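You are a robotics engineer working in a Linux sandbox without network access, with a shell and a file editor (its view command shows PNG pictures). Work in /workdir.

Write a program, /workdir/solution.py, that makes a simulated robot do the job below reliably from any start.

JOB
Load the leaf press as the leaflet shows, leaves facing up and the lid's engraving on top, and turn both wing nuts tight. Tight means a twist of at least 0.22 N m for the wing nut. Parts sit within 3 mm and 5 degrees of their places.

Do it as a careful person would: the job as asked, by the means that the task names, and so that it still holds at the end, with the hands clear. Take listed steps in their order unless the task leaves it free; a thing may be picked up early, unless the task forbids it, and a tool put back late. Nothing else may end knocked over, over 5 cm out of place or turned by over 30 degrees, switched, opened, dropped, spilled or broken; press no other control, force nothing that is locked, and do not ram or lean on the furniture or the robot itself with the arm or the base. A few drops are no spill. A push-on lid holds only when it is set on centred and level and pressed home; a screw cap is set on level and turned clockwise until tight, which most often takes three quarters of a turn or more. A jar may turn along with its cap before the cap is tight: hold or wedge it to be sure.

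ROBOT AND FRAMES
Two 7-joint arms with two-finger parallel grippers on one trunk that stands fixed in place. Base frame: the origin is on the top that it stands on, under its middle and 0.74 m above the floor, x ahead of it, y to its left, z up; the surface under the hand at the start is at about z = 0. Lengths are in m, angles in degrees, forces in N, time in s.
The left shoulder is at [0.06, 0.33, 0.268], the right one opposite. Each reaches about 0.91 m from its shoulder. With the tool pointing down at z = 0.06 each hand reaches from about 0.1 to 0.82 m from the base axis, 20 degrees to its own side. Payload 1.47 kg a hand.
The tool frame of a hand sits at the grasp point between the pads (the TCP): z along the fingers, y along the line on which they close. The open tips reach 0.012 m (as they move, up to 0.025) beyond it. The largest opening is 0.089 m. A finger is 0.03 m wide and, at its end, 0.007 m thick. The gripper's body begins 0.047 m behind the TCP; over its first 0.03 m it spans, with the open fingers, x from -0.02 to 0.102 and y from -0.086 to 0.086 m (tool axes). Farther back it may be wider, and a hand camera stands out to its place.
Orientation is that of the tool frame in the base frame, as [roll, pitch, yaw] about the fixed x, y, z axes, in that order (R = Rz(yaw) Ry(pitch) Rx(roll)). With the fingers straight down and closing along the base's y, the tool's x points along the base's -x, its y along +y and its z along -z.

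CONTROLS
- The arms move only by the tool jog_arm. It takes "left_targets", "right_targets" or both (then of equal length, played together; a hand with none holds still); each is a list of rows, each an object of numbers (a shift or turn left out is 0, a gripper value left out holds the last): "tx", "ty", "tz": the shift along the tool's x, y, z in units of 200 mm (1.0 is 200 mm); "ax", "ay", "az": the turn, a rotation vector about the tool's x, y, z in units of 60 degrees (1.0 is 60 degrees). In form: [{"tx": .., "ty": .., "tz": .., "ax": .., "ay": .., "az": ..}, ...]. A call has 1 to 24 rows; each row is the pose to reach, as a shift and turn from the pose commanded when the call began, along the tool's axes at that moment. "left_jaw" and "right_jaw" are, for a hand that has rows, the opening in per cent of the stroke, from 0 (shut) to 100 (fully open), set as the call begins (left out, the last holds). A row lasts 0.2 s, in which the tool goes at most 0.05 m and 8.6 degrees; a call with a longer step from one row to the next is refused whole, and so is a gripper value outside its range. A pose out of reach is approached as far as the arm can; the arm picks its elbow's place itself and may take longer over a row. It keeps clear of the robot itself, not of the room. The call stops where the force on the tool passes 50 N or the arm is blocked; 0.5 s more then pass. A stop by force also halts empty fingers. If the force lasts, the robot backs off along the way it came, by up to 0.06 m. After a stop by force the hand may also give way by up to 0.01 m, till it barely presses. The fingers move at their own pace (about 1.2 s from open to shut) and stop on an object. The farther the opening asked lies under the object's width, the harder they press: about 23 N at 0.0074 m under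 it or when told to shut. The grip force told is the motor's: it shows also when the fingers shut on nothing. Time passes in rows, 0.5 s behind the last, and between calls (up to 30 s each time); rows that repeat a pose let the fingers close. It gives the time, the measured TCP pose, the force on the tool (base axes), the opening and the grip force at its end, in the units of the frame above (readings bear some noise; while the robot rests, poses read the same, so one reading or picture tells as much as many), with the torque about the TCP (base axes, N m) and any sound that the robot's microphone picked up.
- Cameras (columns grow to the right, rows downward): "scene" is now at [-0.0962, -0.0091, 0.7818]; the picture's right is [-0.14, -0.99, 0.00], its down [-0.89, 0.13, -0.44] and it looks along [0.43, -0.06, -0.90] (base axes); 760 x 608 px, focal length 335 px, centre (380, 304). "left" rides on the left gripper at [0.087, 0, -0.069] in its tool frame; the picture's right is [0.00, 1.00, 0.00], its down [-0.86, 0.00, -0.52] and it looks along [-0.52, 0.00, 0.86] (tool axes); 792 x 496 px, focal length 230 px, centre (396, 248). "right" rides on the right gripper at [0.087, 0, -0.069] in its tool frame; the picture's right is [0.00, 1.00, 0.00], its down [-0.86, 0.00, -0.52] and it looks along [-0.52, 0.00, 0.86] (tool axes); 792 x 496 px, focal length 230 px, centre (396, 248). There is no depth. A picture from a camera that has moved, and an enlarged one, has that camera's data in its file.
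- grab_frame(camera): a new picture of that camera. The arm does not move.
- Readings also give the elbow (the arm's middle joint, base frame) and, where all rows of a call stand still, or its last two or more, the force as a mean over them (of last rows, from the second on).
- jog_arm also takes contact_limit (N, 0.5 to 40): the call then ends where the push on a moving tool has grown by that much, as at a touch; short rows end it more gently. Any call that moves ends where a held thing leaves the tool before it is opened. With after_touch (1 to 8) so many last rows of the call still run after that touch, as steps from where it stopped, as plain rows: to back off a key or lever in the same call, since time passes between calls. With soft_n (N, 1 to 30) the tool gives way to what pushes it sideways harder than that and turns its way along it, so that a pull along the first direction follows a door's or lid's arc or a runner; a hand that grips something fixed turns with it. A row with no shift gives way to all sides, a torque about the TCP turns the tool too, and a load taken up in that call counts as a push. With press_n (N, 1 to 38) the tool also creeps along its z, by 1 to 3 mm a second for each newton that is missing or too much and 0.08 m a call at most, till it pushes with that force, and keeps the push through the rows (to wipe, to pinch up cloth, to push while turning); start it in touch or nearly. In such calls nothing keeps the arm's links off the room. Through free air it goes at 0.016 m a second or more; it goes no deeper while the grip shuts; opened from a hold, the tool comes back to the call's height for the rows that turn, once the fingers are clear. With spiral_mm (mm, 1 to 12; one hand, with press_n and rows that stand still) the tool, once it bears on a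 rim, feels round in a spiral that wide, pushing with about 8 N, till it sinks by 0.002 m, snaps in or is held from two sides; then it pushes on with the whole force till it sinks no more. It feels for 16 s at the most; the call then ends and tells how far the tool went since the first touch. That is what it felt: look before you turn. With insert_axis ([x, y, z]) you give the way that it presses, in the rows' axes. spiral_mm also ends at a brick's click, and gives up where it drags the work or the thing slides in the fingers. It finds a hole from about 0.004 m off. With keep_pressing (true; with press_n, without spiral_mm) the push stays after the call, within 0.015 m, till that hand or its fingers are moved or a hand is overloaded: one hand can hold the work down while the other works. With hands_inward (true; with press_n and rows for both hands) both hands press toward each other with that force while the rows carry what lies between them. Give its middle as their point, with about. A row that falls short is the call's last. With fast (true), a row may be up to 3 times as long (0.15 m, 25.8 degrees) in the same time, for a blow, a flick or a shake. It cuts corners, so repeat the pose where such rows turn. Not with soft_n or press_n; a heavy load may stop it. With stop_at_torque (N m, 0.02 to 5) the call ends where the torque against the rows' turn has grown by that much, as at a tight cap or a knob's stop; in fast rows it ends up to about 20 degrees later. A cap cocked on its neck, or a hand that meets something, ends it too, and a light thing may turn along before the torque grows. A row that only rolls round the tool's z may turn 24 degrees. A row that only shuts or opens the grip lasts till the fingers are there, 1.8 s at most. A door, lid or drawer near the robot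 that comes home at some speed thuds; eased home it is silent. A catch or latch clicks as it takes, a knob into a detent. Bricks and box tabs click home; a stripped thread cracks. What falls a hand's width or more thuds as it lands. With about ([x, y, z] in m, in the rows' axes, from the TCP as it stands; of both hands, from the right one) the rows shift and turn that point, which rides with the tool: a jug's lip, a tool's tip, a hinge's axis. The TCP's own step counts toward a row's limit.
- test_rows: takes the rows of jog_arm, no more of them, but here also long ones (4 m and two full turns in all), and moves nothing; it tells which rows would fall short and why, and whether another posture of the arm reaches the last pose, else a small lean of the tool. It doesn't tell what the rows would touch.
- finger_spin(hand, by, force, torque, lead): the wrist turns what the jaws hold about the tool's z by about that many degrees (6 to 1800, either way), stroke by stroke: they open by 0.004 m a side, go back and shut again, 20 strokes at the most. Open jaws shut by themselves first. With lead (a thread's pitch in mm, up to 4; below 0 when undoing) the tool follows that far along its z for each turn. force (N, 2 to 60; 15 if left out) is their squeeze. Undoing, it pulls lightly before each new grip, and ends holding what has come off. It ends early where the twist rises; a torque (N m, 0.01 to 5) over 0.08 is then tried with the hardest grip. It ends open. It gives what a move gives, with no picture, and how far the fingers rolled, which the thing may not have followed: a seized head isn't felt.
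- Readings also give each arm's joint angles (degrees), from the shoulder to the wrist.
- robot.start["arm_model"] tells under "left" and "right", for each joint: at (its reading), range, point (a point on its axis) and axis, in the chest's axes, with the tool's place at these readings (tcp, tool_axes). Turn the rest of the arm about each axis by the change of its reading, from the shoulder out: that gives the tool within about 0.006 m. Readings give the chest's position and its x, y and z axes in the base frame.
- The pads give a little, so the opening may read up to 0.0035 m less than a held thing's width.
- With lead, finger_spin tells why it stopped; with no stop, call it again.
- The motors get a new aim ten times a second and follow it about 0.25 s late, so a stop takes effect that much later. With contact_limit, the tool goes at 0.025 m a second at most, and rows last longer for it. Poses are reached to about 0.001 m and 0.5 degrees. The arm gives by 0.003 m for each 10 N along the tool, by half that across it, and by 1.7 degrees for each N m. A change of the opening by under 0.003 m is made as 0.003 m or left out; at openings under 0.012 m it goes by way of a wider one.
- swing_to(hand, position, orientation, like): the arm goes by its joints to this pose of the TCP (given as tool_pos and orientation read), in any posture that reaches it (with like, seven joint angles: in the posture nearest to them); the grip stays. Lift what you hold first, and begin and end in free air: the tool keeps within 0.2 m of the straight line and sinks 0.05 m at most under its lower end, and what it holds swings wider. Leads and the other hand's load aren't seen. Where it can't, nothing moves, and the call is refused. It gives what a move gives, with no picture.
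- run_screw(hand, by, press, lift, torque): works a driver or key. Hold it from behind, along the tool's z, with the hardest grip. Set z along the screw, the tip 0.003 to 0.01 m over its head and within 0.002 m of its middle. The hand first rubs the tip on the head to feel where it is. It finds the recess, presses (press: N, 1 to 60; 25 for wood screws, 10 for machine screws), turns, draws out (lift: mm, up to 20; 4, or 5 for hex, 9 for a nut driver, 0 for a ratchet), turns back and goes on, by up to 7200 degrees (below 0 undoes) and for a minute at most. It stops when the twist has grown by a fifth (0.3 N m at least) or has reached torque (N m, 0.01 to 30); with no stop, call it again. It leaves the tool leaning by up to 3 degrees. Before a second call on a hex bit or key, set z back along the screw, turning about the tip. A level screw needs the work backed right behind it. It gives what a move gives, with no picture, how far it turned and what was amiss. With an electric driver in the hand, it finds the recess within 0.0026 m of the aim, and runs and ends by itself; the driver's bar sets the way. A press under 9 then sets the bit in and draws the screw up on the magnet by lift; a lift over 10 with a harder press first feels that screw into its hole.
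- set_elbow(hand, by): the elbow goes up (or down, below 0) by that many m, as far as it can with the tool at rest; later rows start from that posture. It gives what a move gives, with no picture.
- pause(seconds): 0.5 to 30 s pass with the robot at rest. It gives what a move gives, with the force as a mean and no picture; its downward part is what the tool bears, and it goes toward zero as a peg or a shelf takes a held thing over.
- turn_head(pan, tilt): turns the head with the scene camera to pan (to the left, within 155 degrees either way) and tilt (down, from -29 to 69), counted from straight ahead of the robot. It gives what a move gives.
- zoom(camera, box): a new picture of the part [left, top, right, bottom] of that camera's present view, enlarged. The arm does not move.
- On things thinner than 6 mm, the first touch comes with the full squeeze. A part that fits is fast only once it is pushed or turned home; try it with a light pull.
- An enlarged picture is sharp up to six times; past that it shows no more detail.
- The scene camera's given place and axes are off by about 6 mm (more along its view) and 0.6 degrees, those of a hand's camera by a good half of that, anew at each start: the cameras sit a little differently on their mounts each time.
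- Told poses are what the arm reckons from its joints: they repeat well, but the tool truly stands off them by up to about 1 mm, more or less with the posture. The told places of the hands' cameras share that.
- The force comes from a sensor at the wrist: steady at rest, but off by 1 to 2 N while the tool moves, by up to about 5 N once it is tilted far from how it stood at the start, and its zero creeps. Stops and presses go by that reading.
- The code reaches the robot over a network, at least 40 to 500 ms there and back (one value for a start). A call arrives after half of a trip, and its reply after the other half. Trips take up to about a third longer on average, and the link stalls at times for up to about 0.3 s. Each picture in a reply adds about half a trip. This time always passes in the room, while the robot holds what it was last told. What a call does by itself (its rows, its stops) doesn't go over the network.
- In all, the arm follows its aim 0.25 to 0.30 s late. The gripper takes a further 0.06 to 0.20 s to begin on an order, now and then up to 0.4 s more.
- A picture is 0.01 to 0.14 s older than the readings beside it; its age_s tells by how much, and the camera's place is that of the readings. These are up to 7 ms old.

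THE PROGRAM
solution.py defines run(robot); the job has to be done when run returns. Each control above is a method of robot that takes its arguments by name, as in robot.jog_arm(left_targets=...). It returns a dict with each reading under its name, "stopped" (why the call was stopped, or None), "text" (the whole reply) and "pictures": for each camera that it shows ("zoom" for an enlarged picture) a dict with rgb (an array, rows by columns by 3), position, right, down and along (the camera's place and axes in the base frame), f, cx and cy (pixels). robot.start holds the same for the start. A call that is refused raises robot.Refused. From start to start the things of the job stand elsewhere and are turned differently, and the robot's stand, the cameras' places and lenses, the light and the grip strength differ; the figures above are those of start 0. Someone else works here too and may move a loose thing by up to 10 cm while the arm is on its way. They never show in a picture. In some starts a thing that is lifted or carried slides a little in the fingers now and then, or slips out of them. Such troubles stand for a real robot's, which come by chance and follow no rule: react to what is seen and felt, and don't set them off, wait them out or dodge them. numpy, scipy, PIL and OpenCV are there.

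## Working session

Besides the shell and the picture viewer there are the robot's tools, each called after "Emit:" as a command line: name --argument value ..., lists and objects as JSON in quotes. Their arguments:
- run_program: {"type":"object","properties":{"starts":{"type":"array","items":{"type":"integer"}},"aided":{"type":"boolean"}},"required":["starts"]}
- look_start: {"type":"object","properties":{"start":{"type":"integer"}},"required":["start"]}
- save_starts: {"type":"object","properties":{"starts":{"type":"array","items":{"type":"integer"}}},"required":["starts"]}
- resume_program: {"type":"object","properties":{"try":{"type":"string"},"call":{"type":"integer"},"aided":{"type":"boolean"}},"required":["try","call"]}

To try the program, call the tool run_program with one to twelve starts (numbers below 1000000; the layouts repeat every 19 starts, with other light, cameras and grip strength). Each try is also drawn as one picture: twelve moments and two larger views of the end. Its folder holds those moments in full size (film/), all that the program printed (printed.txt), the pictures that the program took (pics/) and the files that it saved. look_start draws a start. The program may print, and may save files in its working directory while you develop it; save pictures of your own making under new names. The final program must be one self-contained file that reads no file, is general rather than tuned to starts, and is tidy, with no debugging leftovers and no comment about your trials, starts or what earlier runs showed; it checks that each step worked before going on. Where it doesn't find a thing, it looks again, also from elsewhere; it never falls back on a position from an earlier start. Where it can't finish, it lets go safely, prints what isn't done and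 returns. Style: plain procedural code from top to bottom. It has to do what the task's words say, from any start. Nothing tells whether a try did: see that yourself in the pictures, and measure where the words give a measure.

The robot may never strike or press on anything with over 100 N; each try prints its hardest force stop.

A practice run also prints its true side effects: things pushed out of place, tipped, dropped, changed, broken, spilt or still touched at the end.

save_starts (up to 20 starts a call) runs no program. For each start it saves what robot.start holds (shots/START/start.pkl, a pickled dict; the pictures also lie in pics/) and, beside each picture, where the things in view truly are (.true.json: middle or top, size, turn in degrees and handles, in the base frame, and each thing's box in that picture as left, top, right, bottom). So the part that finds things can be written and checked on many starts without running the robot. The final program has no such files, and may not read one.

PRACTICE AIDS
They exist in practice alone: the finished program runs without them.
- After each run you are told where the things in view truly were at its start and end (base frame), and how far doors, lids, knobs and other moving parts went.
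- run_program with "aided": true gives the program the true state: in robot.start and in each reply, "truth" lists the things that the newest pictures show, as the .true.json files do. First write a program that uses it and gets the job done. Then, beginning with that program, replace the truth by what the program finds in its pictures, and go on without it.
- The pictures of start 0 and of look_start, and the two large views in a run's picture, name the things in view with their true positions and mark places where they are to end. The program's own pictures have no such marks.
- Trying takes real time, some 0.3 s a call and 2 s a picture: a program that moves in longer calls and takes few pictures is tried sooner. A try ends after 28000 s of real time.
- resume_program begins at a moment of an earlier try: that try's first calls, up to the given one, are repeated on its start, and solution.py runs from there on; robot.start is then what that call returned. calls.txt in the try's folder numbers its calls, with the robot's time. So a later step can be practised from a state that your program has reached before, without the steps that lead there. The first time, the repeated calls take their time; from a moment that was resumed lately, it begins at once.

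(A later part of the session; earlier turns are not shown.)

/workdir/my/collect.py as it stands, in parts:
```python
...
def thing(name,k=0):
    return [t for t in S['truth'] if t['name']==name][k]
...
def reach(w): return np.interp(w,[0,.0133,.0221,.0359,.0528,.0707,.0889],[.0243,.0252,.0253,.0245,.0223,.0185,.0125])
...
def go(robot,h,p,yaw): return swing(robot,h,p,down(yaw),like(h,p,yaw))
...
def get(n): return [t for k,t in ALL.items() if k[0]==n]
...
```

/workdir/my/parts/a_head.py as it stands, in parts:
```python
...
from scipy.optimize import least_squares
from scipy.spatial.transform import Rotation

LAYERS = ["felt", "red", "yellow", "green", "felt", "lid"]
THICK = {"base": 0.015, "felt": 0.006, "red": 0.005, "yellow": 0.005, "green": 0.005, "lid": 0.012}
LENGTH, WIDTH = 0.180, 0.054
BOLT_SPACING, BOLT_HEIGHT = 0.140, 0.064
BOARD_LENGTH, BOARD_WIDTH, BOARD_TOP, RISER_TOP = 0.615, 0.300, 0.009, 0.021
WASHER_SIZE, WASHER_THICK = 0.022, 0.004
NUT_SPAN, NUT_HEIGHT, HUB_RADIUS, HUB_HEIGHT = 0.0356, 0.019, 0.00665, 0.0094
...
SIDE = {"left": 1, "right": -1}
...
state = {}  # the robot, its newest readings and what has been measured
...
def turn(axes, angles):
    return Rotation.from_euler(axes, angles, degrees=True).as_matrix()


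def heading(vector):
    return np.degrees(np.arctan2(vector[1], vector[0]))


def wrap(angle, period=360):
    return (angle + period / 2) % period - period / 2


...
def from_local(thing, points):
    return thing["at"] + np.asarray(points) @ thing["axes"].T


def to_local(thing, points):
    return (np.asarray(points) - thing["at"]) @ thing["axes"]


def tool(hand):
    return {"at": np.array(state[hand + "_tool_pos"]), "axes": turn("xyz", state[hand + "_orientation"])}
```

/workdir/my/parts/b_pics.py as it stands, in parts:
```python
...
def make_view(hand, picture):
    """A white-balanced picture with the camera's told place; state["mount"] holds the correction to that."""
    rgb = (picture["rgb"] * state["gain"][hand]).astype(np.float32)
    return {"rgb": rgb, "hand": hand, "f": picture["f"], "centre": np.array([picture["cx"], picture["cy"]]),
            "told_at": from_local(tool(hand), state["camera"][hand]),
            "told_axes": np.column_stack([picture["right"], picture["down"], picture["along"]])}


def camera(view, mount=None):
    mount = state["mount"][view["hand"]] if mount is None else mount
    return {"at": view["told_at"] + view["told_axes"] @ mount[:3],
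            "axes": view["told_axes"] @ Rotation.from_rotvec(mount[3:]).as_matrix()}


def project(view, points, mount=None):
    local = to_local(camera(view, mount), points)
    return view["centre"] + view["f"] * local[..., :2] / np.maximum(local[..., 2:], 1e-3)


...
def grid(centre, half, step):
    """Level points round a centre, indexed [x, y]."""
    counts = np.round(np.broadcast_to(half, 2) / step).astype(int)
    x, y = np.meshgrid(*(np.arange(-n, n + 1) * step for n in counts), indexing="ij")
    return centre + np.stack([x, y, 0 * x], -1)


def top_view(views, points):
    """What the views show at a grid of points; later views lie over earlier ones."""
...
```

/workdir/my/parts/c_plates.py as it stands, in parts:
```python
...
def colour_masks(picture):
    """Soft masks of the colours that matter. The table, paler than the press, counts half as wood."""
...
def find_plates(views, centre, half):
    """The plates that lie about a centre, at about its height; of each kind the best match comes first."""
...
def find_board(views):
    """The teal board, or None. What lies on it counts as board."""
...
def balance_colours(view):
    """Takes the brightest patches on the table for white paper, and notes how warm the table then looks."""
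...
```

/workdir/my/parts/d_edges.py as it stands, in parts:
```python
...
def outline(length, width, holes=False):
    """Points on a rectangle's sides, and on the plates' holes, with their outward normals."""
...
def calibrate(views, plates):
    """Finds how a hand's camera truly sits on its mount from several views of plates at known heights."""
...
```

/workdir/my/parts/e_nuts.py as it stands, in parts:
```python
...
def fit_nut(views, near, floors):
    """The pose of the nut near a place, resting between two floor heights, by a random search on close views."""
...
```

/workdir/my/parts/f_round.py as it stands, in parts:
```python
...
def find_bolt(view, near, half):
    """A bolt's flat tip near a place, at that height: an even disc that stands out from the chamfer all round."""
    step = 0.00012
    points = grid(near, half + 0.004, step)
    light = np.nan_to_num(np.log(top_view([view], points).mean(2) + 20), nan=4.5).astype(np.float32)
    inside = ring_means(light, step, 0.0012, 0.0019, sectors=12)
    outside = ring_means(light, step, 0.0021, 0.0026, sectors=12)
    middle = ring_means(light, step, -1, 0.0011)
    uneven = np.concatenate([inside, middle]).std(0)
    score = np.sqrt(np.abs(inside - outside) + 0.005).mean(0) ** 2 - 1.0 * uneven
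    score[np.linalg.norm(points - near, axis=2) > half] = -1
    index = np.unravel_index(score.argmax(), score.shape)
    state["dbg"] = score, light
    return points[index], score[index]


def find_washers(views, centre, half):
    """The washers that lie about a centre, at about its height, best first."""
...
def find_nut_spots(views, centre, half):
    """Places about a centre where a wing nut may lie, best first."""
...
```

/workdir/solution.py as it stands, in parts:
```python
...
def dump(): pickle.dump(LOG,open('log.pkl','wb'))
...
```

```bash
cd /workdir/my; cat > parts/g_move.py <<'E'
# ---------------------------------------------------------------- moving the arms

class Trouble(Exception):
    """A step didn't work out."""


def control(name, **arguments):
    try:
        reply = getattr(state["robot"], name)(**arguments)
    except state["robot"].Refused as refusal:
        raise Trouble(f"{name} was refused: {refusal}") from None
    state.update((key, value) for key, value in reply.items() if key.startswith(tuple(SIDE)))
    return reply


def pointing_down(at, yaw, tilt=0, roll=0):
    """A tool pose. Its camera side faces away from the yaw's direction, and a tilt raises that side."""
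    return {"at": np.array(at, float), "axes": turn("z", yaw) @ turn("y", 180 + tilt) @ turn("x", roll)}


def yaw_of(pose):
    return heading(pose["axes"][:, 1]) - 90


def offset(pose, shift):
    return dict(pose, at=pose["at"] + shift)


def backed_off(pose, distance):
    return offset(pose, -distance * pose["axes"][:, 2])


def from_shoulder(hand, at):
    """Distance and bearing of a place from the hand's shoulder, seen from above."""
    way = at[:2] - SHOULDER[hand]
    return np.hypot(*way), heading(way)


def wrist_angle(hand, pose):
    """About where the arm's last joint stands at a pose, in the usual posture."""
    return SIDE[hand] * wrap(yaw_of(pose) - from_shoulder(hand, pose["at"])[1] - 180)


def path(hand, goals, stride=0.04, angle=7.5):
    """Poses through the goals. The wrist turns the way that its joint allows; near the shoulder the way curves round it."""
    start, wrist, poses = tool(hand), state[hand + "_joint angles"][6], []
    for goal in goals:
        ends = np.array([[*from_shoulder(hand, pose["at"]), pose["at"][2]] for pose in (start, goal)])
        spin = wrap(yaw_of(goal) - yaw_of(start))
        wrist += SIDE[hand] * (spin - ends[1, 1] + ends[0, 1])
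        if abs(wrist) > 180:
            spin, wrist = spin - SIDE[hand] * np.sign(wrist) * 360, wrap(wrist)
        lean = Rotation.from_matrix(start["axes"].T @ turn("z", -spin) @ goal["axes"]).as_rotvec()
        curved = ends[:, 0].min() < 0.3
        length = np.linalg.norm((ends[1] - ends[0]) * [1, np.radians(ends[:, 0].max()), 1] if curved else goal["at"] - start["at"])
        if length < 0.001 and abs(spin) + np.degrees(np.linalg.norm(lean)) < 0.5 and goal is not goals[-1]:
            continue
        count = int(max(length / stride, np.hypot(spin, np.degrees(np.linalg.norm(lean))) / angle)) + 1
        for part in np.arange(1, count + 1) / count:
            radius, bearing, height = ends[0] + part * (ends[1] - ends[0])
            at = np.r_[SHOULDER[hand], height] + turn("z", bearing)[:, 0] * radius if curved else start["at"] + part * (goal["at"] - start["at"])
            poses.append({"at": at, "axes": turn("z", part * spin) @ start["axes"] @ Rotation.from_rotvec(part * lean).as_matrix()})
        start = goal
    return poses


def rows(hand, poses):
    start, last, result = tool(hand), np.zeros(3), []
    for pose in poses:
        spin = Rotation.from_matrix(start["axes"].T @ pose["axes"]).as_rotvec(degrees=True)
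        last = min(spin, spin * (1 - 360 / max(np.linalg.norm(spin), 1)), key=lambda way: np.linalg.norm(way - last))
        result.append(dict(zip(("tx", "ty", "tz", "ax", "ay", "az"), np.r_[to_local(start, pose["at"]) / 0.2, last / 60].tolist())))
    return {hand + "_targets": result}


def jog(hand, poses, opening=None, **options):
    """Plays the poses as rows and tells why they were stopped, if they were."""
    if opening is not None:
        options[hand + "_jaw"] = float(np.clip(100 * opening / FULL_OPENING, 0, 100))
    return control("jog_arm", **rows(hand, poses), **options)["stopped"]


def reachable(hand, goals):
    poses = path(hand, goals, 0.2, 45)
    return len(poses) <= 24 and "every row is in reach" in control("test_rows", **rows(hand, poses))["text"]


def move(hand, goals, opening=None):
    poses = path(hand, goals) + goals[-1:] * 2
    for part in np.array_split(poses, (len(poses) + 23) // 24):
        stop = jog(hand, part, opening)
        if stop:
            raise Trouble(f"the {hand} arm was stopped: {stop}")
    if np.linalg.norm(tool(hand)["at"] - goals[-1]["at"]) > 0.006:
        raise Trouble(f"the {hand} arm fell short")


def route(hand, goal, height=CARRY_HEIGHT, start=None):
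    """Goals that lead up, across and down to a pose. Wide turns are made well short of the leaflet."""
    start = start or tool(hand)
    above = [offset(pose, UP * max(height - pose["at"][2], 0)) for pose in (start, goal)]
    turning = abs(wrap(yaw_of(goal) - yaw_of(start))) > 25
    drawn_back = [offset(pose, [min(state["turning_line"] - pose["at"][0], 0), 0, 0]) for pose in above] if turning else []
    return [above[0], *drawn_back, above[1], goal]


def travel(hand, goal, opening=None, height=CARRY_HEIGHT):
    goals = route(hand, goal, height)
    if goals[0]["at"][2] > tool(hand)["at"][2] + 0.003:
        move(hand, goals[:1])
    move(hand, goals[1:], opening)


def align(hand, pose, tolerance=0.0003):
    """Corrects the small error with which a pose is reached."""
    for _ in range(5):
        here = tool(hand)
        if np.hypot(*(here["at"] - pose["at"])[:2]) < tolerance and abs(wrap(yaw_of(here) - yaw_of(pose))) < 0.15:
            return
        jog(hand, path(hand, [pose]) + [pose] * 4)


def feel(hand, shift, limit, stride=0.001):
    """Moves straight on by shift, in short rows, till the push grows by limit. Tells whether it touched."""
    start = tool(hand)
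    count = min(int(np.linalg.norm(shift) / stride) + 1, 24)
    return bool(jog(hand, [offset(start, shift * part / count) for part in range(1, count + 1)], contact_limit=limit))


def set_jaws(hand, opening):
    jog(hand, [tool(hand)], opening)
    return state[hand + "_opening"]


def park(hand):
    """Takes the hand aside, high up, and puts the arm into its usual posture."""
    pose = pointing_down([0.3, 0.42 if hand == "left" else -0.58, 0.34], 90 * SIDE[hand])
    if np.linalg.norm(tool(hand)["at"] - pose["at"]) < 0.01:
        return
    travel(hand, pose, height=0.2)
    like = [-SIDE[hand] * from_shoulder(hand, pose["at"])[1], -10, 0, 130, 0, 60, wrist_angle(hand, pose)]
    control("swing_to", hand=hand, position=pose["at"].tolist(), like=[float(angle) for angle in like],
            orientation=Rotation.from_matrix(pose["axes"]).as_euler("xyz", degrees=True).tolist())


def use(hand):
    park("left" if hand == "right" else "right")
    return hand


def hands_for(at):
    return sorted(SIDE, key=lambda hand: abs(from_shoulder(hand, at)[0] - 0.2))


# ---------------------------------------------------------------- room for the gripper

def fingertip(opening):
    """How far the fingertips reach beyond the TCP at an opening."""
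    return np.interp(opening, [0, 0.013, 0.022, 0.036, 0.053, 0.071, 0.089], [0.0243, 0.0252, 0.0253, 0.0245, 0.0223, 0.0185, 0.0125])


def floor_height(points):
    on_board = np.all(np.abs(to_local(state["board"], points)[..., :2]) < (BOARD_WIDTH / 2, BOARD_LENGTH / 2), -1)
    return on_board * BOARD_TOP


def riser_places():
    return from_local(state["board"], [(x, y, RISER_TOP - BOARD_TOP) for x in (-0.098, 0, 0.098) for y in (-0.212, 0.212)])


def bolt_tips(press):
    return from_local(press, [(end * BOLT_SPACING / 2, 0, BOLT_HEIGHT - THICK["base"]) for end in (-1, 1)])


def top_points(thing):
    """Points on what a thing shows from above. A plate's or washer's place is the middle of its top face."""
    if thing["kind"] == "nut":
        return from_local(thing, NUT[:, :3])
    if thing["kind"] == "washer":
        spots = grid(np.zeros(3), WASHER_SIZE / 2, WASHER_SIZE / 8).reshape(-1, 3)
        return from_local(thing, spots[np.linalg.norm(spots, axis=1) <= WASHER_SIZE / 2])
    points = from_local(thing, grid(np.zeros(3), (LENGTH / 2, WIDTH / 2), 0.0045).reshape(-1, 3))
    if thing["kind"] == "base":
        return np.r_[points + UP * state["stack"], grid(np.zeros(3), 0.003, 0.003).reshape(-1, 3) + bolt_tips(thing)[0],
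                     grid(np.zeros(3), 0.003, 0.003).reshape(-1, 3) + bolt_tips(thing)[1]]
    return points


def obstacles(near, without=None):
    """Points on all that stands about a place: things, risers, pegs, the leaflet, the robot's feet and the floor."""
    board, leaflet = state["board"], state["leaflet"]
    parts = [top_points(thing) for thing in state["things"] if thing is not without]
    bar = grid(np.zeros(3), (0.02, 0.005), 0.005).reshape(-1, 3) @ board["axes"].T
    parts += [place + bar + end * board["axes"][:, 1] for place in riser_places() for end in (-0.045, 0.045)]
    parts += [grid(from_local(board, [-0.095, y, 0.009]), 0.005, 0.005).reshape(-1, 3) for y in (-0.026, 0.026)]
    parts.append(from_local(leaflet, [(0.364 * z, y, z) for z in np.arange(0, 0.27, 0.008) for y in np.arange(-0.5, 0.7, 0.01)]))
    parts += [np.r_[foot, z] + turn("z", angle)[:, 0] * radius for foot, radius, z in
              ((SHOULDER["left"], 0.045, 0.3), (SHOULDER["right"], 0.045, 0.3), ((0, 0), 0.03, 0.7)) for angle in range(0, 360, 15)]
    for floor in (grid(near * [1, 1, 0], 0.06, 0.002).reshape(-1, 3), grid(near * [1, 1, 0], 0.16, 0.02).reshape(-1, 3)):
        parts.append(floor + np.outer(floor_height(floor), UP))
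    points = np.vstack(parts)
    return points[np.hypot(*(points - near)[:, :2].T) < 0.3]


def room(pose, points, opening, width=0.0, margin=0.002):
    """How much farther the gripper could go along its z (below 0: it is too deep) while closing from opening to width."""
    x, y, z = to_local(pose, points).T
    y, tip = np.abs(y), fingertip(width)
    boxes = [(-0.015, 0.015, width / 2, opening / 2 + thick, tip - rise) for thick, rise in ((0.007, 0), (0.011, 0.018), (0.016, 0.042), (0.03, 0.052))]
    boxes += [(-0.025, 0.025, 0, opening / 2 + 0.04, -0.044), (-0.04, 0.105, 0, 0.05, -0.044), (-0.055, 0.125, 0, 0.055, -0.075)]
    return min(np.min(z[(x > back - margin) & (x < front + margin) & (y > inner - margin) & (y < outer + margin)], initial=1) - end
               for back, front, inner, outer, end in boxes)


# ---------------------------------------------------------------- looking

def photo(hand, box=None):
    """A picture from a hand's camera, or of a part of its view, once the arm has settled."""
    if state.get("settled") != (hand, state[hand + "_joint angles"]):
        control("pause", seconds=0.8)
        state["settled"] = (hand, state[hand + "_joint angles"])
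    reply = control("grab_frame", camera=hand) if box is None else control("zoom", camera=hand, box=[float(edge) for edge in box])
    return make_view(hand, *reply["pictures"].values())


def close_up(hand, point, half):
    """An enlarged picture that shows about half a metre's fraction either side of a point."""
    pose, (axes, f, centre) = tool(hand), state["lens"][hand]
    view = {"hand": hand, "f": f, "centre": centre, "told_at": from_local(pose, state["camera"][hand]), "told_axes": pose["axes"] @ axes}
    corners = project(view, grid(point, half, half).reshape(-1, 3))
    size = centre * np.clip(np.max(np.ptp(corners, axis=0) / centre) / 2, 1 / 6, 1)
    middle = np.clip((corners.min(0) + corners.max(0)) / 2, size, 2 * centre - size)
    return photo(hand, np.r_[middle - size, middle + size])


def with_eye_at(hand, eye, yaw):
    pose = pointing_down(eye, yaw)
    return offset(pose, -pose["axes"] @ state["camera"][hand])


def go_to_first(hand, poses, opening=None):
    """Travels to the first of these poses that is clear and in reach."""
    tried = 0
    for pose in poses:
        if from_shoulder(hand, pose["at"])[0] > 0.22 and room(pose, obstacles(pose["at"]), FULL_OPENING, margin=0.01) > 0.015:
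            if reachable(hand, route(hand, pose)):
                return travel(hand, pose, opening)
            tried += 1
            if tried > 25:
                break
    raise Trouble(f"the {hand} hand can't get where it would look from")


def look_down_on(hand, point, height, behind=0.0, avoid=(), yaws=range(0, 360, 30)):
    """Brings the camera as nearly over a point as it can, or so far past it, away from the places to avoid."""
    options, yaw_now = [], yaw_of(tool(hand))
    for yaw in yaws:
        for shift in grid(np.zeros(3), 0.5 * height, height / 8).reshape(-1, 3):
            eye = point + UP * height + shift - behind * turn("z", yaw)[:, 0]
            pose = with_eye_at(hand, eye, yaw)
            ahead = (point - eye) @ pose["axes"][:, 0] / height
            if -0.55 < ahead < 0.06 and all(np.linalg.norm(eye - other) > 0.36 * height for other in avoid):
                options.append((np.linalg.norm(shift) + 0.0002 * abs(wrist_angle(hand, pose)) + 0.0002 * abs(wrap(yaw - yaw_now)), pose))
    go_to_first(hand, [pose for _, pose in sorted(options, key=lambda option: option[0])])


E
python - <<'E'
s=open('parts/a_head.py').read()
s=s.replace('''UP = np''','''SHOULDER = {"left": np.array([0.06, 0.33]), "right": np.array([0.06, -0.33])}
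FULL_OPENING, CARRY_HEIGHT = 0.089, 0.13
UP = np''')
open('parts/a_head.py','w').write(s)
E
```

```text
(no output)
```

```bash
cd /workdir/my; cat > parts/h_stock.py <<'E'
# ---------------------------------------------------------------- where things are

def loose(kind):
    return [thing for thing in state["things"] if thing["kind"] == kind]


def forget(thing):
    state["things"] = [other for other in state["things"] if other is not thing]


def lost(thing):
    forget(thing)
    return Trouble(f"the {thing['kind']} isn't where it was")


def level(at, axes):
    return {"at": np.array(at, float), "axes": turn("z", heading(axes[:, 0]))}


def lean_of(thing):
    return np.degrees(np.arccos(np.clip(thing["axes"][2, 2], -1, 1)))


def stack_top():
    return offset(loose("base")[0], UP * state["stack"])


def gap_to(plate, point):
    """How far a point lies outside a plate, seen from above."""
    return np.linalg.norm(np.maximum(np.abs(to_local(level(plate["at"], plate["axes"]), point)[:2]) - (LENGTH / 2, WIDTH / 2), 0))


def overviews():
    """Views of the whole table, from one place after another."""
    middle = state["board"]["at"][1] if "board" in state else -0.15
    for hand, x, y, z, yaw in (("right", 0.42, -0.04, 0.46, 180), ("left", 0.42, 0.12, 0.46, 180),
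                               ("right", 0.27, 0.0, 0.42, -90), ("left", 0.24, 0.08, 0.42, 90), ("right", 0.36, -0.15, 0.42, 180)):
        pose = with_eye_at(use(hand), [x, middle + y, z], yaw)
        if reachable(hand, route(hand, pose)):
            travel(hand, pose, FULL_OPENING)
            views = [photo(hand)]
            width, height = 2 * views[0]["centre"]
            boxes = [np.array([left, top, left + 0.38, top + 0.38]) * [width, height, width, height] for left in (0.13, 0.49) for top in (0, 0.24)]
            yield views + [photo(hand, box) for box in boxes]


def find_leaflet(views):
    """The line along which the leaflet stands: the nearest long white edge beyond the board."""
    best = (0.3, level(state["board"]["at"] * [1, 1, 0] + [0.17, 0, 0], np.eye(3)))
    for yaw in np.arange(-6, 6.1, 0.5):
        frame = level(state["board"]["at"] * [1, 1, 0] + [0.21, 0, 0], turn("z", yaw))
        points = from_local(frame, grid(np.zeros(3), (0.055, 0.12), 0.001))
        white = colour_masks(top_view(views, points))["plain"].mean(1)
        for index in range(10, len(white) - 6):
            score = white[index:index + 6].mean() - white[index - 10:index - 1].mean() - 0.004 * index
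            if score > best[0]:
                best = (score, dict(frame, at=points[index, points.shape[1] // 2]))
    return best[1]


def on_ground(views, place):
    """Whether mostly board or wood lies round a place, short of the leaflet and off the robot's feet."""
    masks = colour_masks(top_view(views, grid(place, 0.034, 0.002)))
    ground = np.maximum(masks["teal"], 2 * masks["wood"]) > 0.5
    feet = [np.hypot(*(place[:2] - foot)) for foot in (*SHOULDER.values(), (0, 0))]
    return ground.mean() > 0.42 and min(feet) > 0.085 and to_local(state["leaflet"], place)[0] < -0.005


def sightings(views, kind):
    """What may be a thing of this kind in views of the whole table, the likeliest first."""
    middle, half = state["board"]["at"] * [1, 1, 0] - [0.035, 0, 0], (0.24, 0.44)
    on_lid = [stack_top()] if state["top"] == "lid" and loose("base") else []
    if kind == "nut":
        found = find_nut_spots(views, middle + 0.012 * UP, half)
        found += [spot for lid in on_lid for spot in find_nut_spots(views, lid["at"] + 0.008 * UP, 0.1)
                  if gap_to(lid, spot["at"]) == 0 and np.linalg.norm(spot["at"] - lid["at"]) < 0.055]
        return sorted((spot for spot in found if on_ground(views, spot["at"])), key=lambda spot: -spot["score"])[:6]
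    if kind == "washer":
        found = find_washers(views, middle + 0.02 * UP, half)
        found += [spot for lid in on_lid for spot in find_washers(views, lid["at"] + WASHER_THICK * UP, 0.1) if gap_to(lid, spot["at"]) == 0]
        return sorted((spot for spot in found if spot["score"] > 0.55 and on_ground(views, spot["at"])), key=lambda spot: -spot["score"])
    found = []
    for height in (0.022, 0.06):
        if height not in views[0]:
            views[0][height] = find_plates(views, middle + height * UP, half)
        found += [plate for plate in views[0][height] if plate["kind"] == (state["top"] if kind == "base" else kind)
                  and to_local(state["leaflet"], plate["at"])[0] < 0]
    return [dict(plate, kind=kind) for plate in sorted(found, key=lambda plate: -plate["score"])]


def is_known(thing, eye):
    """Whether a sighting is only another look at something already noted."""
    def seen_at(point):
        return eye + (point - eye) * (thing["at"][2] - eye[2]) / (point[2] - eye[2])

    for other in state["things"]:
        distance = np.linalg.norm(seen_at(other["at"]) - thing["at"])
        if other["kind"] == thing["kind"] and distance < 0.02:
            return True
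        if thing["kind"] in ("nut", "washer"):
            if other["kind"] == "washer" and distance < 0.017:
                return True
            if other["kind"] == "base" and min(np.linalg.norm(seen_at(tip - drop * UP) - thing["at"])
                                               for tip in bolt_tips(other) for drop in (0, 0.01, 0.02, 0.03)) < 0.017:
                return True
    return False


def take_stock():
    """Looks over the table till every part that is still needed has been found."""
    def missing():
        return [kind for kind in dict.fromkeys(state["needed"]) if len(loose(kind)) < state["needed"].count(kind)]

    if not missing():
        return
    for views in overviews():
        state["board"] = find_board(views) or state["board"]
        if "seen" not in state["leaflet"]:
            state["leaflet"] = dict(find_leaflet(views), seen=True)
        for kind in missing():
            for thing in sightings(views, kind):
                if kind in missing() and not is_known(thing, camera(views[0])["at"]):
                    state["things"].append(thing)
                    try:
                        if kind in ("base", "nut"):
                            examine(use(hands_for(thing["at"])[0]), thing)
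                    except Trouble:
                        forget(thing)
        if not missing():
            return
    raise Trouble("can't find: " + ", ".join(missing()))


def examine(hand, thing):
    """Measures a thing's pose from close by. A thing that isn't there is forgotten."""
    {"base": examine_press, "washer": examine_washer, "nut": examine_nut}.get(thing["kind"], examine_plate)(hand, thing)


def plate_in_view(hand, plate, kind, rest, yaws=range(0, 360, 30)):
    """Looks at the place of a plate and returns its pose, or None. One that is nearly level and at a resting height is taken to be so."""
    look_down_on(hand, plate["at"], 0.23, 0.05, yaws=yaws)
    views = [close_up(hand, plate["at"], 0.13)]
    for found in sorted(find_plates(views, plate["at"], 0.16), key=lambda found: np.linalg.norm(found["at"] - plate["at"])):
        if found["kind"] == kind and np.linalg.norm(found["at"] - plate["at"]) < 0.045:
            shape = outline(LENGTH, WIDTH)
            found = fit_outline(views, found, shape, (0.009, 0.005, 0.003, 0.0015), (0.02, 0.02, 0.015, 0.1, 0.1, 0.2))
            height = min(rest, key=lambda height: abs(height - found["at"][2]))
            if lean_of(found) < 4 and abs(height - found["at"][2]) < 0.0055:
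                found = level(np.r_[found["at"][:2], height], found["axes"])
                found = fit_outline(views, found, shape, (0.003, 0.0015), (0.005, 0.005, 1e-7, 1e-7, 1e-7, 0.1))
            if found["support"] > 0.25:
                return {"at": found["at"], "axes": found["axes"]}
    return None


def examine_plate(hand, plate):
    found = plate_in_view(hand, plate, plate["kind"], THICK[plate["kind"]] + np.array([0, BOARD_TOP, RISER_TOP]))
    if found is None:
        raise lost(plate)
    plate.update(found)


def examine_press(hand, press):
    """Finds the press by the outline of its top plate, and exactly by the tips of its free bolts."""
    rest = THICK["base"] + state["stack"] + np.array([0, BOARD_TOP])
    guess = dict(press, at=np.r_[press["at"][:2], rest[int(floor_height(press["at"]) > 0)]])
    top = plate_in_view(hand, guess, state["top"], rest, [90 * SIDE[hand] + change for change in (0, -45, 45)])
    if top is None:
        raise lost(press)
    if top["axes"][1, 0] < 0:
        top["axes"] = top["axes"] @ turn("z", 180)
    press.update(at=top["at"] - state["stack"] * top["axes"][:, 2], axes=top["axes"], seen_by=hand)
    tips = bolt_tips(press)
    free = [end for end in (0, 1) if end not in state["nuts_on"]]
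    found = [find_bolt(close_up(hand, tips[end], 0.012), tips[end], 0.006) for end in free]
    if any(tip is None for tip in found) or len(found) == 2 and abs(np.linalg.norm(found[1] - found[0]) - BOLT_SPACING) > 0.003:
        raise lost(press)
    if len(found) == 2:
        press["axes"] = turn("z", heading(found[1] - found[0]) - heading(tips[1] - tips[0])) @ press["axes"]
    if found:
        press["at"] = press["at"] + np.mean(found - bolt_tips(press)[free], 0)


def washer_in_view(hand, place):
    """Looks straight down at a place and returns the pose of the washer there, or None."""
    look_down_on(hand, place, 0.17)
    views = [close_up(hand, place, 0.03)]
    found = [washer for washer in find_washers(views, place, 0.03) if washer["score"] > 0.45]
    if not found:
        return None
    rim = np.array([(WASHER_SIZE / 2 * x, WASHER_SIZE / 2 * y, 0, x, y, 0) for x, y, _ in (turn("z", angle)[:, 0] for angle in range(0, 360, 6))])
    found = fit_outline(views, found[0], rim, (0.0015, 0.0008), (0.003, 0.003, 1e-7, 1e-7, 1e-7, 1e-7))
    return {"at": found["at"], "axes": np.eye(3)}


def examine_washer(hand, washer):
    pegs = from_local(state["board"], [(-0.095, y, 0.009) for y in (-0.026, 0.026)])
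    if washer["at"][2] < 0.04:
        on_peg = np.hypot(*(pegs - washer["at"])[:, :2].T).min() < 0.012
        washer["at"] = np.r_[washer["at"][:2], (pegs[0, 2] if on_peg else floor_height(washer["at"])) + WASHER_THICK]
    found = washer_in_view(hand, washer["at"])
    if found is None:
        raise lost(washer)
    washer.update(found)


def nut_in_view(hand, place, floors):
    """Looks at a place from three sides and returns the pose of the nut there, or None."""
    views = []
    for _ in range(3):
        look_down_on(hand, place, 0.25, avoid=[camera(view)["at"] for view in views])
        views.append(close_up(hand, place, 0.04))
    found = fit_nut(views, place, floors)
    lowest = top_points(found)[:, 2].min()
    rest = min(floors, key=lambda height: abs(height - lowest))
    return offset(found, UP * (rest - lowest if abs(rest - lowest) < 0.003 else 0)) if found["score"] > 35 else None


def examine_nut(hand, nut):
    heights = floor_height(grid(nut["at"], 0.022, 0.022)) if nut["at"][2] < 0.045 else stack_top()["at"][2:]
    found = nut_in_view(hand, np.r_[nut["at"][:2], heights.mean() + 0.007], (heights.min(), heights.max()))
    if found is None or any(np.linalg.norm(other["at"] - found["at"]) < 0.012 for other in state["things"] if other is not nut):
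        raise lost(nut)
    nut.update(found)


def prepare(hand):
    """Balances the colours of a hand's camera and finds how it sits, from the plates on that hand's side."""
    for eye in ((0.42, -0.19, 0.46), (0.42, -0.05, 0.46), (0.4, -0.3, 0.46)):
        pose = with_eye_at(use(hand), np.add(eye, (0, 0.15 if hand == "left" else 0, 0)), 180)
        if not reachable(hand, route(hand, pose)):
            continue
        travel(hand, pose, FULL_OPENING)
        view = photo(hand)
        balance_colours(view)
        board = find_board([view])
        if board is None:
            continue
        state.update(board=board, turning_line=board["at"][0] + 0.03, leaflet=level(board["at"] * [1, 1, 0] + [0.17, 0, 0], np.eye(3)))
        places = riser_places()[(SIDE[hand] + 1) // 2::2]
        plates = [dict(plate, at=np.r_[plate["at"][:2], RISER_TOP + THICK[plate["kind"]]])
                  for plate in find_plates([view], places[1] + 0.006 * UP, (0.17, 0.14))
                  if plate["kind"] != "base" and np.hypot(*(places - plate["at"])[:, :2].T).min() < 0.02]
        if len(plates) < 2:
            continue
        views = []
        for height, yaw in ((0.26, 180), (0.26, 90), (0.26, 25), (0.13, 25), (0.13, 90), (0.13, 180)):
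            travel(hand, pointing_down(np.r_[places[1, :2] + [0.03, 0], height], yaw * SIDE[hand]))
            views.append(photo(hand))
        if calibrate(views, plates) > 0.3:
            return
    raise Trouble(f"can't find the board and its plates with the {hand} camera")


E
cat > parts/i_handle.py <<'E'
# ---------------------------------------------------------------- picking up and setting down

def first_in_reach(hand, options, tries=30):
    """The first option whose poses, one after the other, the arm can reach from where it is."""
    for option in options[:tries]:
        goals = []
        for pose in option["poses"]:
            goals += route(hand, pose, start=goals[-1] if goals else None)
        if reachable(hand, goals):
            return option
    return None


def by_cost(options):
    return sorted(options, key=lambda option: option["cost"])


def descend(hand, pose):
    """Comes down to just short of a pose, watching for a touch, and lines up there."""
    if jog(hand, path(hand, [backed_off(pose, 0.03), backed_off(pose, 0.006)]), contact_limit=6):
        raise Trouble(f"the {hand} hand met something on its way down")
    align(hand, backed_off(pose, 0.006), 0.0005)


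def hover_over(pose):
    above = backed_off(pose, 0.03)
    return offset(above, UP * max(CARRY_HEIGHT - above["at"][2], 0))


def pick(hand, thing, grip):
    """Takes a thing. A grip tells the pose, the opening before, the width expected, the squeeze and whether the floor is close."""
    pose, way = grip["poses"][0], grip["poses"][0]["axes"][:, 2]
    travel(hand, hover_over(pose), grip["opening"])
    if thing["kind"] in THICK:
        top = offset(thing, UP * state["stack"] * (thing["kind"] == "base"))
        seen = fit_outline([photo(hand)], top, outline(LENGTH, WIDTH), (0.005, 0.002), (0.005, 0.005, 0.001, 0.01, 0.01, 0.05))
        if seen["support"] < 0.2 or np.linalg.norm(seen["at"] - top["at"]) > 0.004:
            raise Trouble(f"the {thing['kind']} has moved")
    descend(hand, pose)
    growth = fingertip(grip["width"]) - fingertip(grip["opening"])
    depth = (pose["at"] - tool(hand)["at"]) @ way
    if feel(hand, way * (depth + (growth + 0.002 if grip["on_floor"] else 0)), 3):
        short = (pose["at"] - tool(hand)["at"]) @ way
        if short > 0.002:
            raise Trouble(f"a finger came down on the {thing['kind']} or beside it")
        jog(hand, [backed_off(tool(hand), growth + 0.0004)] * 3)
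    state["held"] = {"hand": hand, "thing": thing, "back": tool(hand), "opening": grip["opening"]}
    width = set_jaws(hand, grip["squeeze"])
    if not grip["least"] < width < grip["width"] + 0.003 or not still_held():
        set_jaws(hand, grip["opening"])
        state["held"] = None
        raise Trouble(f"the fingers missed the {thing['kind']}")
    pose = tool(hand)
    state["held"].update(at=to_local(pose, thing["at"]) * [1, 0, 1], axes=pose["axes"].T @ thing["axes"])


def still_held():
    hand = state["held"]["hand"]
    return state[hand + "_gripper_force"] > 1 and state[hand + "_opening"] > 0.0015


def held_thing():
    """The held thing as it stands now."""
    held, pose = state["held"], tool(state["held"]["hand"])
    return dict(held["thing"], at=from_local(pose, held["at"]), axes=pose["axes"] @ held["axes"])


def tool_for(place):
    """The tool's pose that brings the held thing to a place."""
    axes = place["axes"] @ state["held"]["axes"].T
    return {"at": place["at"] - axes @ state["held"]["at"], "axes": axes}


def carry(hand, pose, height=CARRY_HEIGHT):
    travel(hand, pose, height=height)
    if not still_held():
        raise Trouble(f"the {state['held']['thing']['kind']} slipped out")


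def release(hand):
    held = state["held"]
    held["thing"].update(held_thing())
    set_jaws(hand, held["opening"])
    state["held"] = None
    move(hand, [backed_off(tool(hand), 0.03)])


def set_down(hand, pose, height=CARRY_HEIGHT):
    """Carries the held thing over a place, lowers it till it touches and lets go."""
    above = offset(pose, UP * max(height - pose["at"][2], 0.008))
    carry(hand, above, above["at"][2])
    if not jog(hand, path(hand, [offset(pose, 0.008 * UP)]), contact_limit=6):
        feel(hand, -0.014 * UP, 3)
    jog(hand, [offset(tool(hand), 0.0005 * UP)] * 2)
    release(hand)


def low_carry(hand, pose):
    """The least height at which the hand and what it holds pass over everything on the way to a pose."""
    start, thing = tool(hand), held_thing()
    load = to_local(start, top_points(thing))
    bottom = thing["at"][2] - THICK["base"] if thing["kind"] == "base" else top_points(thing)[:, 2].min()
    points = np.r_[obstacles(start["at"], state["held"]["thing"]), obstacles(pose["at"], state["held"]["thing"])]
    points = points[(points[:, 2] < 0.1) & (to_local(state["leaflet"], points)[:, 0] < 0)]
    height = max(start["at"][2], pose["at"][2]) + 0.005
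    for step in path(hand, route(hand, pose, height), 0.01, 5):
        local = to_local(step, points)[:, :2]
        under = np.all((local > load[:, :2].min(0) - 0.008) & (local < load[:, :2].max(0) + 0.008), 1)
        height = max(height, start["at"][2] + np.max(points[under, 2], initial=0) - bottom + 0.005,
                     step["at"][2] - room(step, points, state["held"]["opening"], margin=0.008) + 0.005)
    return height


def recover():
    """After a mishap: puts back what is still in the fingers, and gets the hands off the table."""
    held = state["held"]
    if held:
        try:
            if still_held():
                set_down(held["hand"], held["back"])
        except Trouble:
            if still_held():
                raise
    if state["held"]:
        forget(held["thing"])
        state["held"] = None
    for hand in SIDE:
        if tool(hand)["at"][2] < CARRY_HEIGHT - 0.005:
            set_jaws(hand, max(state[hand + "_opening"], 0.03))
            move(hand, [hover_over(tool(hand))])


def plate_grips(hand, plate):
    """Grips across a plate's width that leave room for the gripper and the plate's near end in view."""
    kind, points, options = plate["kind"], obstacles(plate["at"], plate), []
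    depth = THICK[kind] + (-0.003 if kind == "base" else 0.002)
    for flip in (0, 180):
        for along in (0, -0.02, 0.02, -0.04, 0.04):
            for tilt in (0, 12, 24, 34):
                axes = plate["axes"] @ turn("z", flip) @ turn("y", 180 + tilt)
                tips = from_local(plate, [along, 0, 0.008 * np.sin(np.radians(tilt)) - depth])
                pose = backed_off({"at": tips, "axes": axes}, fingertip(WIDTH))
                spare = room(pose, points, 0.068, WIDTH) - 0.0008
                pose = backed_off(pose, max(-spare, 0))
                end = max(to_local(pose, from_local(plate, [(-0.1, 0, -0.012), (0.1, 0, -0.012)])) - state["camera"][hand], key=lambda end: end[0])
                if depth + spare > 0.0035 and (kind == "base" or end[0] < 0.17 * end[2]):
                    options.append({"poses": [pose], "opening": 0.068, "width": WIDTH, "least": 0.044 if kind == "felt" else 0.05,
                                    "squeeze": 0.047 if kind == "felt" else 0.052, "on_floor": spare < 0.001,
                                    "cost": abs(along) / 0.02 + tilt / 10 + abs(wrist_angle(hand, pose)) / 150 - min(spare, 0) / 0.002})
    return by_cost(options)


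def nut_grip(hand, nut, points, yaw, tilt, roll, shift):
    """The deepest grip on a nut with the tool turned so, or None if the nut wouldn't stay between the pads."""
    pose = pointing_down(nut["at"], yaw, tilt, roll)
    x, y, z = to_local(pose, top_points(nut)).T
    width = np.ptp(y)
    opening = width + 0.011
    pose["at"] = from_local(pose, [shift, (y.max() + y.min()) / 2, z.max() + 0.001 - fingertip(width)])
    spare = room(pose, points, opening, width - 0.002, 0.0015) - 0.0004
    pose = backed_off(pose, max(-spare, 0))
    local = to_local(pose, top_points(nut))
    local = local[(np.abs(local[:, 0]) < 0.013) & (local[:, 2] < fingertip(width) - 0.0005)]
    if len(local) < 30 or np.ptp(local[:, 1]) < 0.6 * width:
        return None
    sides = local[local[:, 1] > local[:, 1].max() - 0.0007], local[local[:, 1] < local[:, 1].min() + 0.0007]
    bite = min(fingertip(width) - side[:, 2].min() for side in sides)
    slant = np.degrees(np.arctan2(np.linalg.norm((sides[0][:, None] - sides[1])[..., ::2], axis=2).min(), np.ptp(local[:, 1])))
    if bite < 0.001 or slant > 24:
        return None
    return {"poses": [pose], "opening": opening, "width": width + 0.002, "least": 0.0025, "squeeze": 0.0, "on_floor": spare < 0.002,
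            "cost": slant / 12 - min(bite, 0.005) / 0.002 + (abs(tilt) + abs(roll)) / 25 + abs(wrist_angle(hand, pose)) / 300}


def pinches(nut, points):
    """Grips of the left hand on a lying nut's wing tips, with the camera on the wings' side: from these it can be stood up."""
    if not 65 < lean_of(nut) < 124:
        return []
    yaw = heading(nut["axes"][:, 0]) + 90
    yaw += 180 * (turn("z", yaw)[:, 0] @ nut["axes"][:, 2] > 0)
    grips = [nut_grip("left", nut, points, yaw, 0, roll, shift) for shift in (0.0095, 0.007) for roll in (0, -12, 12)]
    return by_cost([dict(grip, least=0.031) for grip in grips if grip and grip["width"] > 0.033])


def move_nut(nut, keep_clear):
    """Lays a nut on a free spot of the board, turned so that it is easy to stand up from there."""
    points, span = obstacles(nut["at"], nut), heading(nut["axes"][:, 0])
    for hand in hands_for(nut["at"]):
        grips = [nut_grip(hand, nut, points, span + change, tilt, roll, shift) for change in range(0, 360, 15)
                 for tilt, roll in ((0, 0), (18, 0), (-10, 0), (0, 15), (0, -15), (30, 0)) for shift in (0, -0.006, 0.006)]
        grips = by_cost([dict(grip, cost=grip["cost"] + state["random"].uniform(0, 0.3)) for grip in grips if grip])
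        grip = grips and first_in_reach(use(hand), grips, 60)
        if grip:
            break
    else:
        raise Trouble("neither hand can get at a wing nut")
    pick(hand, nut, grip)
    points = np.r_[obstacles(state["board"]["at"], nut), keep_clear]
    spots = from_local(state["board"], grid(np.zeros(3), (0.12, 0.2), 0.01).reshape(-1, 3))
    clear = KDTree(points[points[:, 2] > 0.012, :2]).query(spots[:, :2])[0]
    rise, options = nut["at"][2] - top_points(nut)[:, 2].min(), []
    for spot in spots[np.argsort(0.05 * np.linalg.norm(spots - state["board"]["at"], axis=1) - np.minimum(clear, 0.06))[:60:4]]:
        points = np.r_[obstacles(spot, nut), keep_clear]
        for wings in range(0, 360, 30):
            place = dict(nut, at=spot + rise * UP, axes=turn("z", wings - heading(nut["axes"][:, 2])) @ nut["axes"])
            pose = tool_for(place)
            if room(offset(pose, 0.009 * UP), points, grip["opening"], margin=0.006) > 0:
                later = room(pointing_down(spot + 0.03 * UP, wings + 180), points, 0.046, margin=0.01) > 0
                options.append({"poses": [pose], "cost": len(options) / 60 + abs(wrap(wings + 60)) / 180 + 2 * (not later)})
    option = first_in_reach(hand, by_cost(options))
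    if option is None:
        raise Trouble("there is no room to lay a wing nut down")
    set_down(hand, option["poses"][0], low_carry(hand, option["poses"][0]))


E
cat > parts/j_job.py <<'E'
# ---------------------------------------------------------------- the steps of the job

def place_press():
    """Sees to it that the press stands along the board's free middle, with no nut beside it."""
    for _ in range(5):
        take_stock()
        press, board = loose("base")[0], state["board"]
        x, y, _ = to_local(board, press["at"])
        good = -0.03 < x < 0.07 and abs(y) < 0.025 and abs(wrap(heading(board["axes"].T @ press["axes"][:, 0]) - 90, 180)) < 15
        places = [dict(press, cost=-1)] * int(good and lean_of(press) < 1)
        places += [dict(press, at=from_local(board, [x, 0, THICK["base"]]), axes=board["axes"] @ turn("z", 90), cost=abs(x - 0.02) * 10)
                   for x in np.arange(-0.02, 0.061, 0.01)]

        def in_the_way(place):
            return [thing for thing in state["things"] if thing["kind"] not in ("base", "washer")
                    and min(gap_to(place, point) for point in top_points(thing)[::5]) < (0.022 if thing["kind"] == "nut" else 0.012)]

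        place = min(places, key=lambda place: place["cost"] + sum(2 if thing["kind"] == "nut" else 5 for thing in in_the_way(place)))
        nuts = [thing for thing in in_the_way(place) if thing["kind"] == "nut"]
        if nuts:
            nut = max(nuts, key=lambda nut: gap_to(press, nut["at"]))
            examine(use(hands_for(nut["at"])[0]), nut)
            move_nut(nut, top_points(place))
        elif place["cost"] < 0:
            return
        else:
            move_press(press, place)
    raise Trouble("the press doesn't stand clear")


def move_press(press, place):
    for hand in hands_for(press["at"]):
        examine(use(hand), press)
        grip = first_in_reach(hand, plate_grips(hand, press))
        if grip:
            break
    else:
        raise Trouble("neither hand can get at the base")
    pick(hand, press, grip)
    poses = [tool_for(dict(place, axes=place["axes"] @ turn("z", flip))) for flip in (0, 180)]
    option = first_in_reach(hand, by_cost([{"poses": [pose], "cost": abs(wrist_angle(hand, pose) - state[hand + "_joint angles"][6])} for pose in poses]))
    if option is None:
        raise Trouble("the base's place is out of reach")
    set_down(hand, option["poses"][0], low_carry(hand, option["poses"][0]))
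    examine(hand, press)


def measure_held_plate(hand):
    """Finds how the plate sits in the fingers from its edges and its near hole, and returns the picture."""
    width, height = 2 * state["lens"][hand][2]
    view = photo(hand, (0.21 * width, 0, 0.79 * width, 0.58 * height))
    shape, plate = outline(LENGTH, WIDTH, holes=True), held_thing()
    shape = shape[to_local(tool(hand), from_local(plate, shape[:, :3]))[:, 0] > 0.025]
    plate = fit_outline([view], plate, shape, (0.007, 0.004, 0.002, 0.0008), (0.006, 0.006, 0.002, 0.05, 0.05, 0.05))
    ends = fit_outline([view], plate, shape[shape[:, 3] != 0], (0.0008,), np.full(6, 1e-7))
    if min(plate["support"], ends["support"]) < 0.4:
        raise Trouble(f"the {plate['kind']} doesn't sit in the fingers as it should")
    state["held"].update(at=to_local(tool(hand), plate["at"]), axes=tool(hand)["axes"].T @ plate["axes"])
    return view


def search_pattern(pose):
    """The pose itself, then poses a little beside it."""
    shifts = sorted(((x, y) for x in range(-3, 4) for y in range(-1, 2)), key=lambda shift: np.hypot(shift[0], 1.2 * shift[1]))
    return [offset(pose, turn("z", yaw_of(pose)) @ [0.001 * x, 0.001 * y, 0]) for x, y in shifts[:17]]


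def slip_over_bolts(hand, pose):
    """From a pose at which the held thing is level with the bolts' tips, feels its way down past them."""
    for trial in search_pattern(pose):
        start = offset(trial, 0.003 * UP)
        carry(hand, start, 0)
        align(hand, start)
        if not feel(hand, UP * (pose["at"][2] - 0.0065 - tool(hand)["at"][2]), 3) or tool(hand)["at"][2] < pose["at"][2] - 0.004:
            return
        move(hand, [offset(tool(hand), 0.004 * UP)])
    raise Trouble(f"the {state['held']['thing']['kind']} doesn't go over the bolts")


def lower_to(hand, height):
    """Lowers the held thing along the bolts till it lies with its top at a height."""
    drop = held_thing()["at"][2] - height
    if drop > 0.008:
        feel(hand, UP * (0.005 - drop), 8, 0.003)
    feel(hand, UP * (height - 0.001 - held_thing()["at"][2]), 3)
    if held_thing()["at"][2] > height + 0.005:
        raise Trouble(f"the {state['held']['thing']['kind']} sticks on the bolts")
    release(hand)


def load_layer(kind):
    place_press()
    press = loose("base")[0]
    plate = min(loose(kind), key=lambda plate: plate["at"][1])
    for hand in hands_for(plate["at"]):
        if press.get("seen_by") != use(hand):
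            examine(hand, press)
        examine(hand, plate)
        grip = first_in_reach(hand, plate_grips(hand, plate))
        if grip:
            break
    else:
        raise Trouble(f"neither hand can get at the {kind}")
    pick(hand, plate, grip)
    press["seen_by"] = None
    tips = bolt_tips(press)
    places = [{"at": tips.mean(0) + THICK[kind] * UP, "axes": press["axes"] @ turn("z", flip)} for flip in (0, 180)]
    place = min(places, key=lambda place: abs(wrap(yaw_of(tool_for(place)) - 90 * SIDE[hand])))
    ahead = -turn("z", yaw_of(tool_for(place)))[:, 0]
    carry(hand, offset(tool_for(place), 0.008 * UP - 0.03 * ahead))
    near = max(tips, key=lambda tip: tip @ ahead)
    seen = find_bolt(measure_held_plate(hand), near, 0.003)
    if seen is None:
        raise Trouble("the press isn't where it was")
    slip_over_bolts(hand, tool_for(offset(place, seen - near)))
    feel(hand, -0.003 * UP, 6)
    measure_held_plate(hand)
    if lean_of(held_thing()) > 2.5:
        raise Trouble(f"the {kind} hangs on a bolt")
    lower_to(hand, stack_top()["at"][2] + THICK[kind])
    forget(plate)
    below = state["top"], state["stack"]
    state.update(top=kind, stack=state["stack"] + THICK[kind])
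    try:
        examine(hand, press)
    except Trouble:
        state["top"], state["stack"] = below
        raise
    state["needed"].remove(kind)


def load_washer(end):
    take_stock()
    press, washer = loose("base")[0], max(loose("washer"), key=lambda washer: washer["at"][2])
    for hand in SIDE:
        examine(use(hand), washer)
        points, grips = obstacles(washer["at"], washer), []
        for yaw in range(0, 360, 30):
            pose = pointing_down(washer["at"] + UP * (fingertip(WASHER_SIZE) - WASHER_THICK - 0.001), yaw)
            spare = room(pose, points, 0.034, WASHER_SIZE) - 0.0004
            if spare > -0.002:
                grips.append({"poses": [backed_off(pose, max(-spare, 0))], "opening": 0.034, "width": WASHER_SIZE, "least": 0.019,
                              "squeeze": 0.018, "on_floor": spare < 0.001, "cost": abs(wrap(yaw - yaw_of(tool(hand))))})
        grip = first_in_reach(hand, by_cost(grips))
        if grip:
            break
    else:
        raise Trouble("neither hand can get at a washer")
    pick(hand, washer, grip)
    facing = held_thing()["axes"]
    state["held"]["back"] = tool_for({"at": stack_top()["at"] + WASHER_THICK * UP, "axes": facing})
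    tip = free_bolt(hand, press, end)
    place = {"at": tip + WASHER_THICK * UP, "axes": held_thing()["axes"]}
    carry(hand, offset(tool_for(place), 0.01 * UP))
    slip_over_bolts(hand, tool_for(place))
    seat = np.r_[tip[:2], stack_top()["at"][2] + WASHER_THICK]
    lower_to(hand, seat[2])
    forget(washer)
    seen = washer_in_view(hand, seat)
    if seen is None or np.linalg.norm(seen["at"] - seat) > 0.0025:
        raise Trouble("the washer doesn't lie round its bolt")
    state["needed"].remove("washer")


def free_bolt(hand, press, end):
    """The tip of a bolt, seen from straight above."""
    for _ in range(2):
        tip = bolt_tips(press)[end]
        look_down_on(hand, tip, 0.15)
        seen = find_bolt(close_up(hand, tip, 0.012), tip, 0.005)
        if seen is not None:
            return seen
        examine(hand, press)
    raise Trouble("can't make out the bolt")


def stand_up(nut):
    """Pinches a lying nut by its wing tips and, with the hand tilted, stands it on the lid. False if it can't be pinched so."""
    grip = first_in_reach("left", pinches(nut, obstacles(nut["at"], nut)))
    if grip is None:
        return False
    pick("left", nut, grip)
    lid, options = stack_top()["at"], []
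    for yaw, tilt in ((120, 70), (135, 70), (105, 70), (120, 62), (150, 70), (90, 70)):
        pose = pointing_down(lid, yaw, tilt)
        body = to_local(tool("left"), top_points(held_thing())) @ pose["axes"].T
        pose["at"] = lid - np.r_[body[:, :2].mean(0), body[:, 2].min()]
        options.append({"poses": [pointing_down(np.r_[pose["at"][:2], CARRY_HEIGHT], yaw), pose]})
    option = first_in_reach("left", options)
    if option is None:
        raise Trouble("the left hand can't be tilted over the lid")
    carry("left", option["poses"][0])
    set_down("left", option["poses"][1])
    move("left", [offset(tool("left"), 0.04 * UP)])
    return True


def grip_wings(nut):
    """Centres an upright nut under the left hand by a pinch on its tips, then takes its wings flat between the fingers."""
    poses = [pointing_down(nut["at"] + NUT_GRIP_HEIGHT * UP, heading(nut["axes"][:, 0]) + flip) for flip in (0, 180)]
    flats = min(poses, key=lambda pose: abs(wrist_angle("left", pose) - 70))
    tips = dict(flats, axes=turn("z", -90) @ flats["axes"])
    if np.linalg.norm(tool("left")["at"] - flats["at"]) > 0.01:
        travel("left", hover_over(tips), 0.046)
        descend("left", tips)
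        if feel("left", UP * (tips["at"][2] - tool("left")["at"][2]), 3):
            raise Trouble("a finger came down on the wing nut")
    else:
        move("left", [tips])
    span = set_jaws("left", NUT_SPAN - 0.003)
    gripped = state["left_gripper_force"] > 5
    set_jaws("left", 0.046)
    if not gripped or abs(span - NUT_SPAN) > 0.002:
        raise Trouble("the wing nut isn't between the fingers")
    move("left", [flats])
    if not 0.002 < set_jaws("left", 0) < 0.005:
        set_jaws("left", 0.046)
        raise Trouble("the fingers didn't close on the wings")


def start_nut(nut, end):
    """Takes an upright nut by its wings and sets it on a bolt, till a light pull shows that the thread holds it."""
    grip_wings(nut)
    pose = tool("left")
    state["held"] = {"hand": "left", "thing": nut, "back": pose, "opening": 0.046,
                     "at": np.array([0, 0, pose["at"][2] - nut["at"][2]]), "axes": pose["axes"].T @ level(nut["at"], pose["axes"])["axes"]}
    tip = free_bolt("left", loose("base")[0], end)
    pose = pointing_down(tip + UP * (NUT_HEIGHT / 2 + state["held"]["at"][2]), from_shoulder("left", tip)[1] + 270)
    carry("left", offset(pose, 0.012 * UP))
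    for trial in search_pattern(pose)[:9]:
        start = offset(trial, 0.004 * UP)
        carry("left", start, 0)
        align("left", start)
        unloaded = control("pause", seconds=0.6)["left_ft_force"][2]
        if feel("left", -0.008 * UP, 3):
            seated = tool("left")
            move("left", [offset(seated, 0.004 * UP)])
            if control("pause", seconds=0.6)["left_ft_force"][2] < unloaded - 0.7:
                move("left", [offset(seated, 0.0005 * UP)])
                forget(nut)
                state["held"] = None
                state["needed"].remove("nut")
                state["nuts_on"].append(end)
                return
        move("left", [offset(tool("left"), UP * (start["at"][2] - tool("left")["at"][2]))])
    raise Trouble("the wing nut doesn't take the thread")


def run_down():
    """Turns the nut in the left hand clockwise, half a turn a grip, till it is tight. Pressing down keeps the press from turning along."""
    for _ in range(20):
        start = tool("left")
        unloaded = state["left_wrist_torque"][2]
        stroke = min(180, state["left_joint angles"][6] + 150)
        jog("left", [start] * 4, press_n=PRESS_DOWN)
        pressed = tool("left")
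        stop = jog("left", [dict(pressed, axes=turn("z", -stroke * part / 24) @ pressed["axes"]) for part in range(1, 25)],
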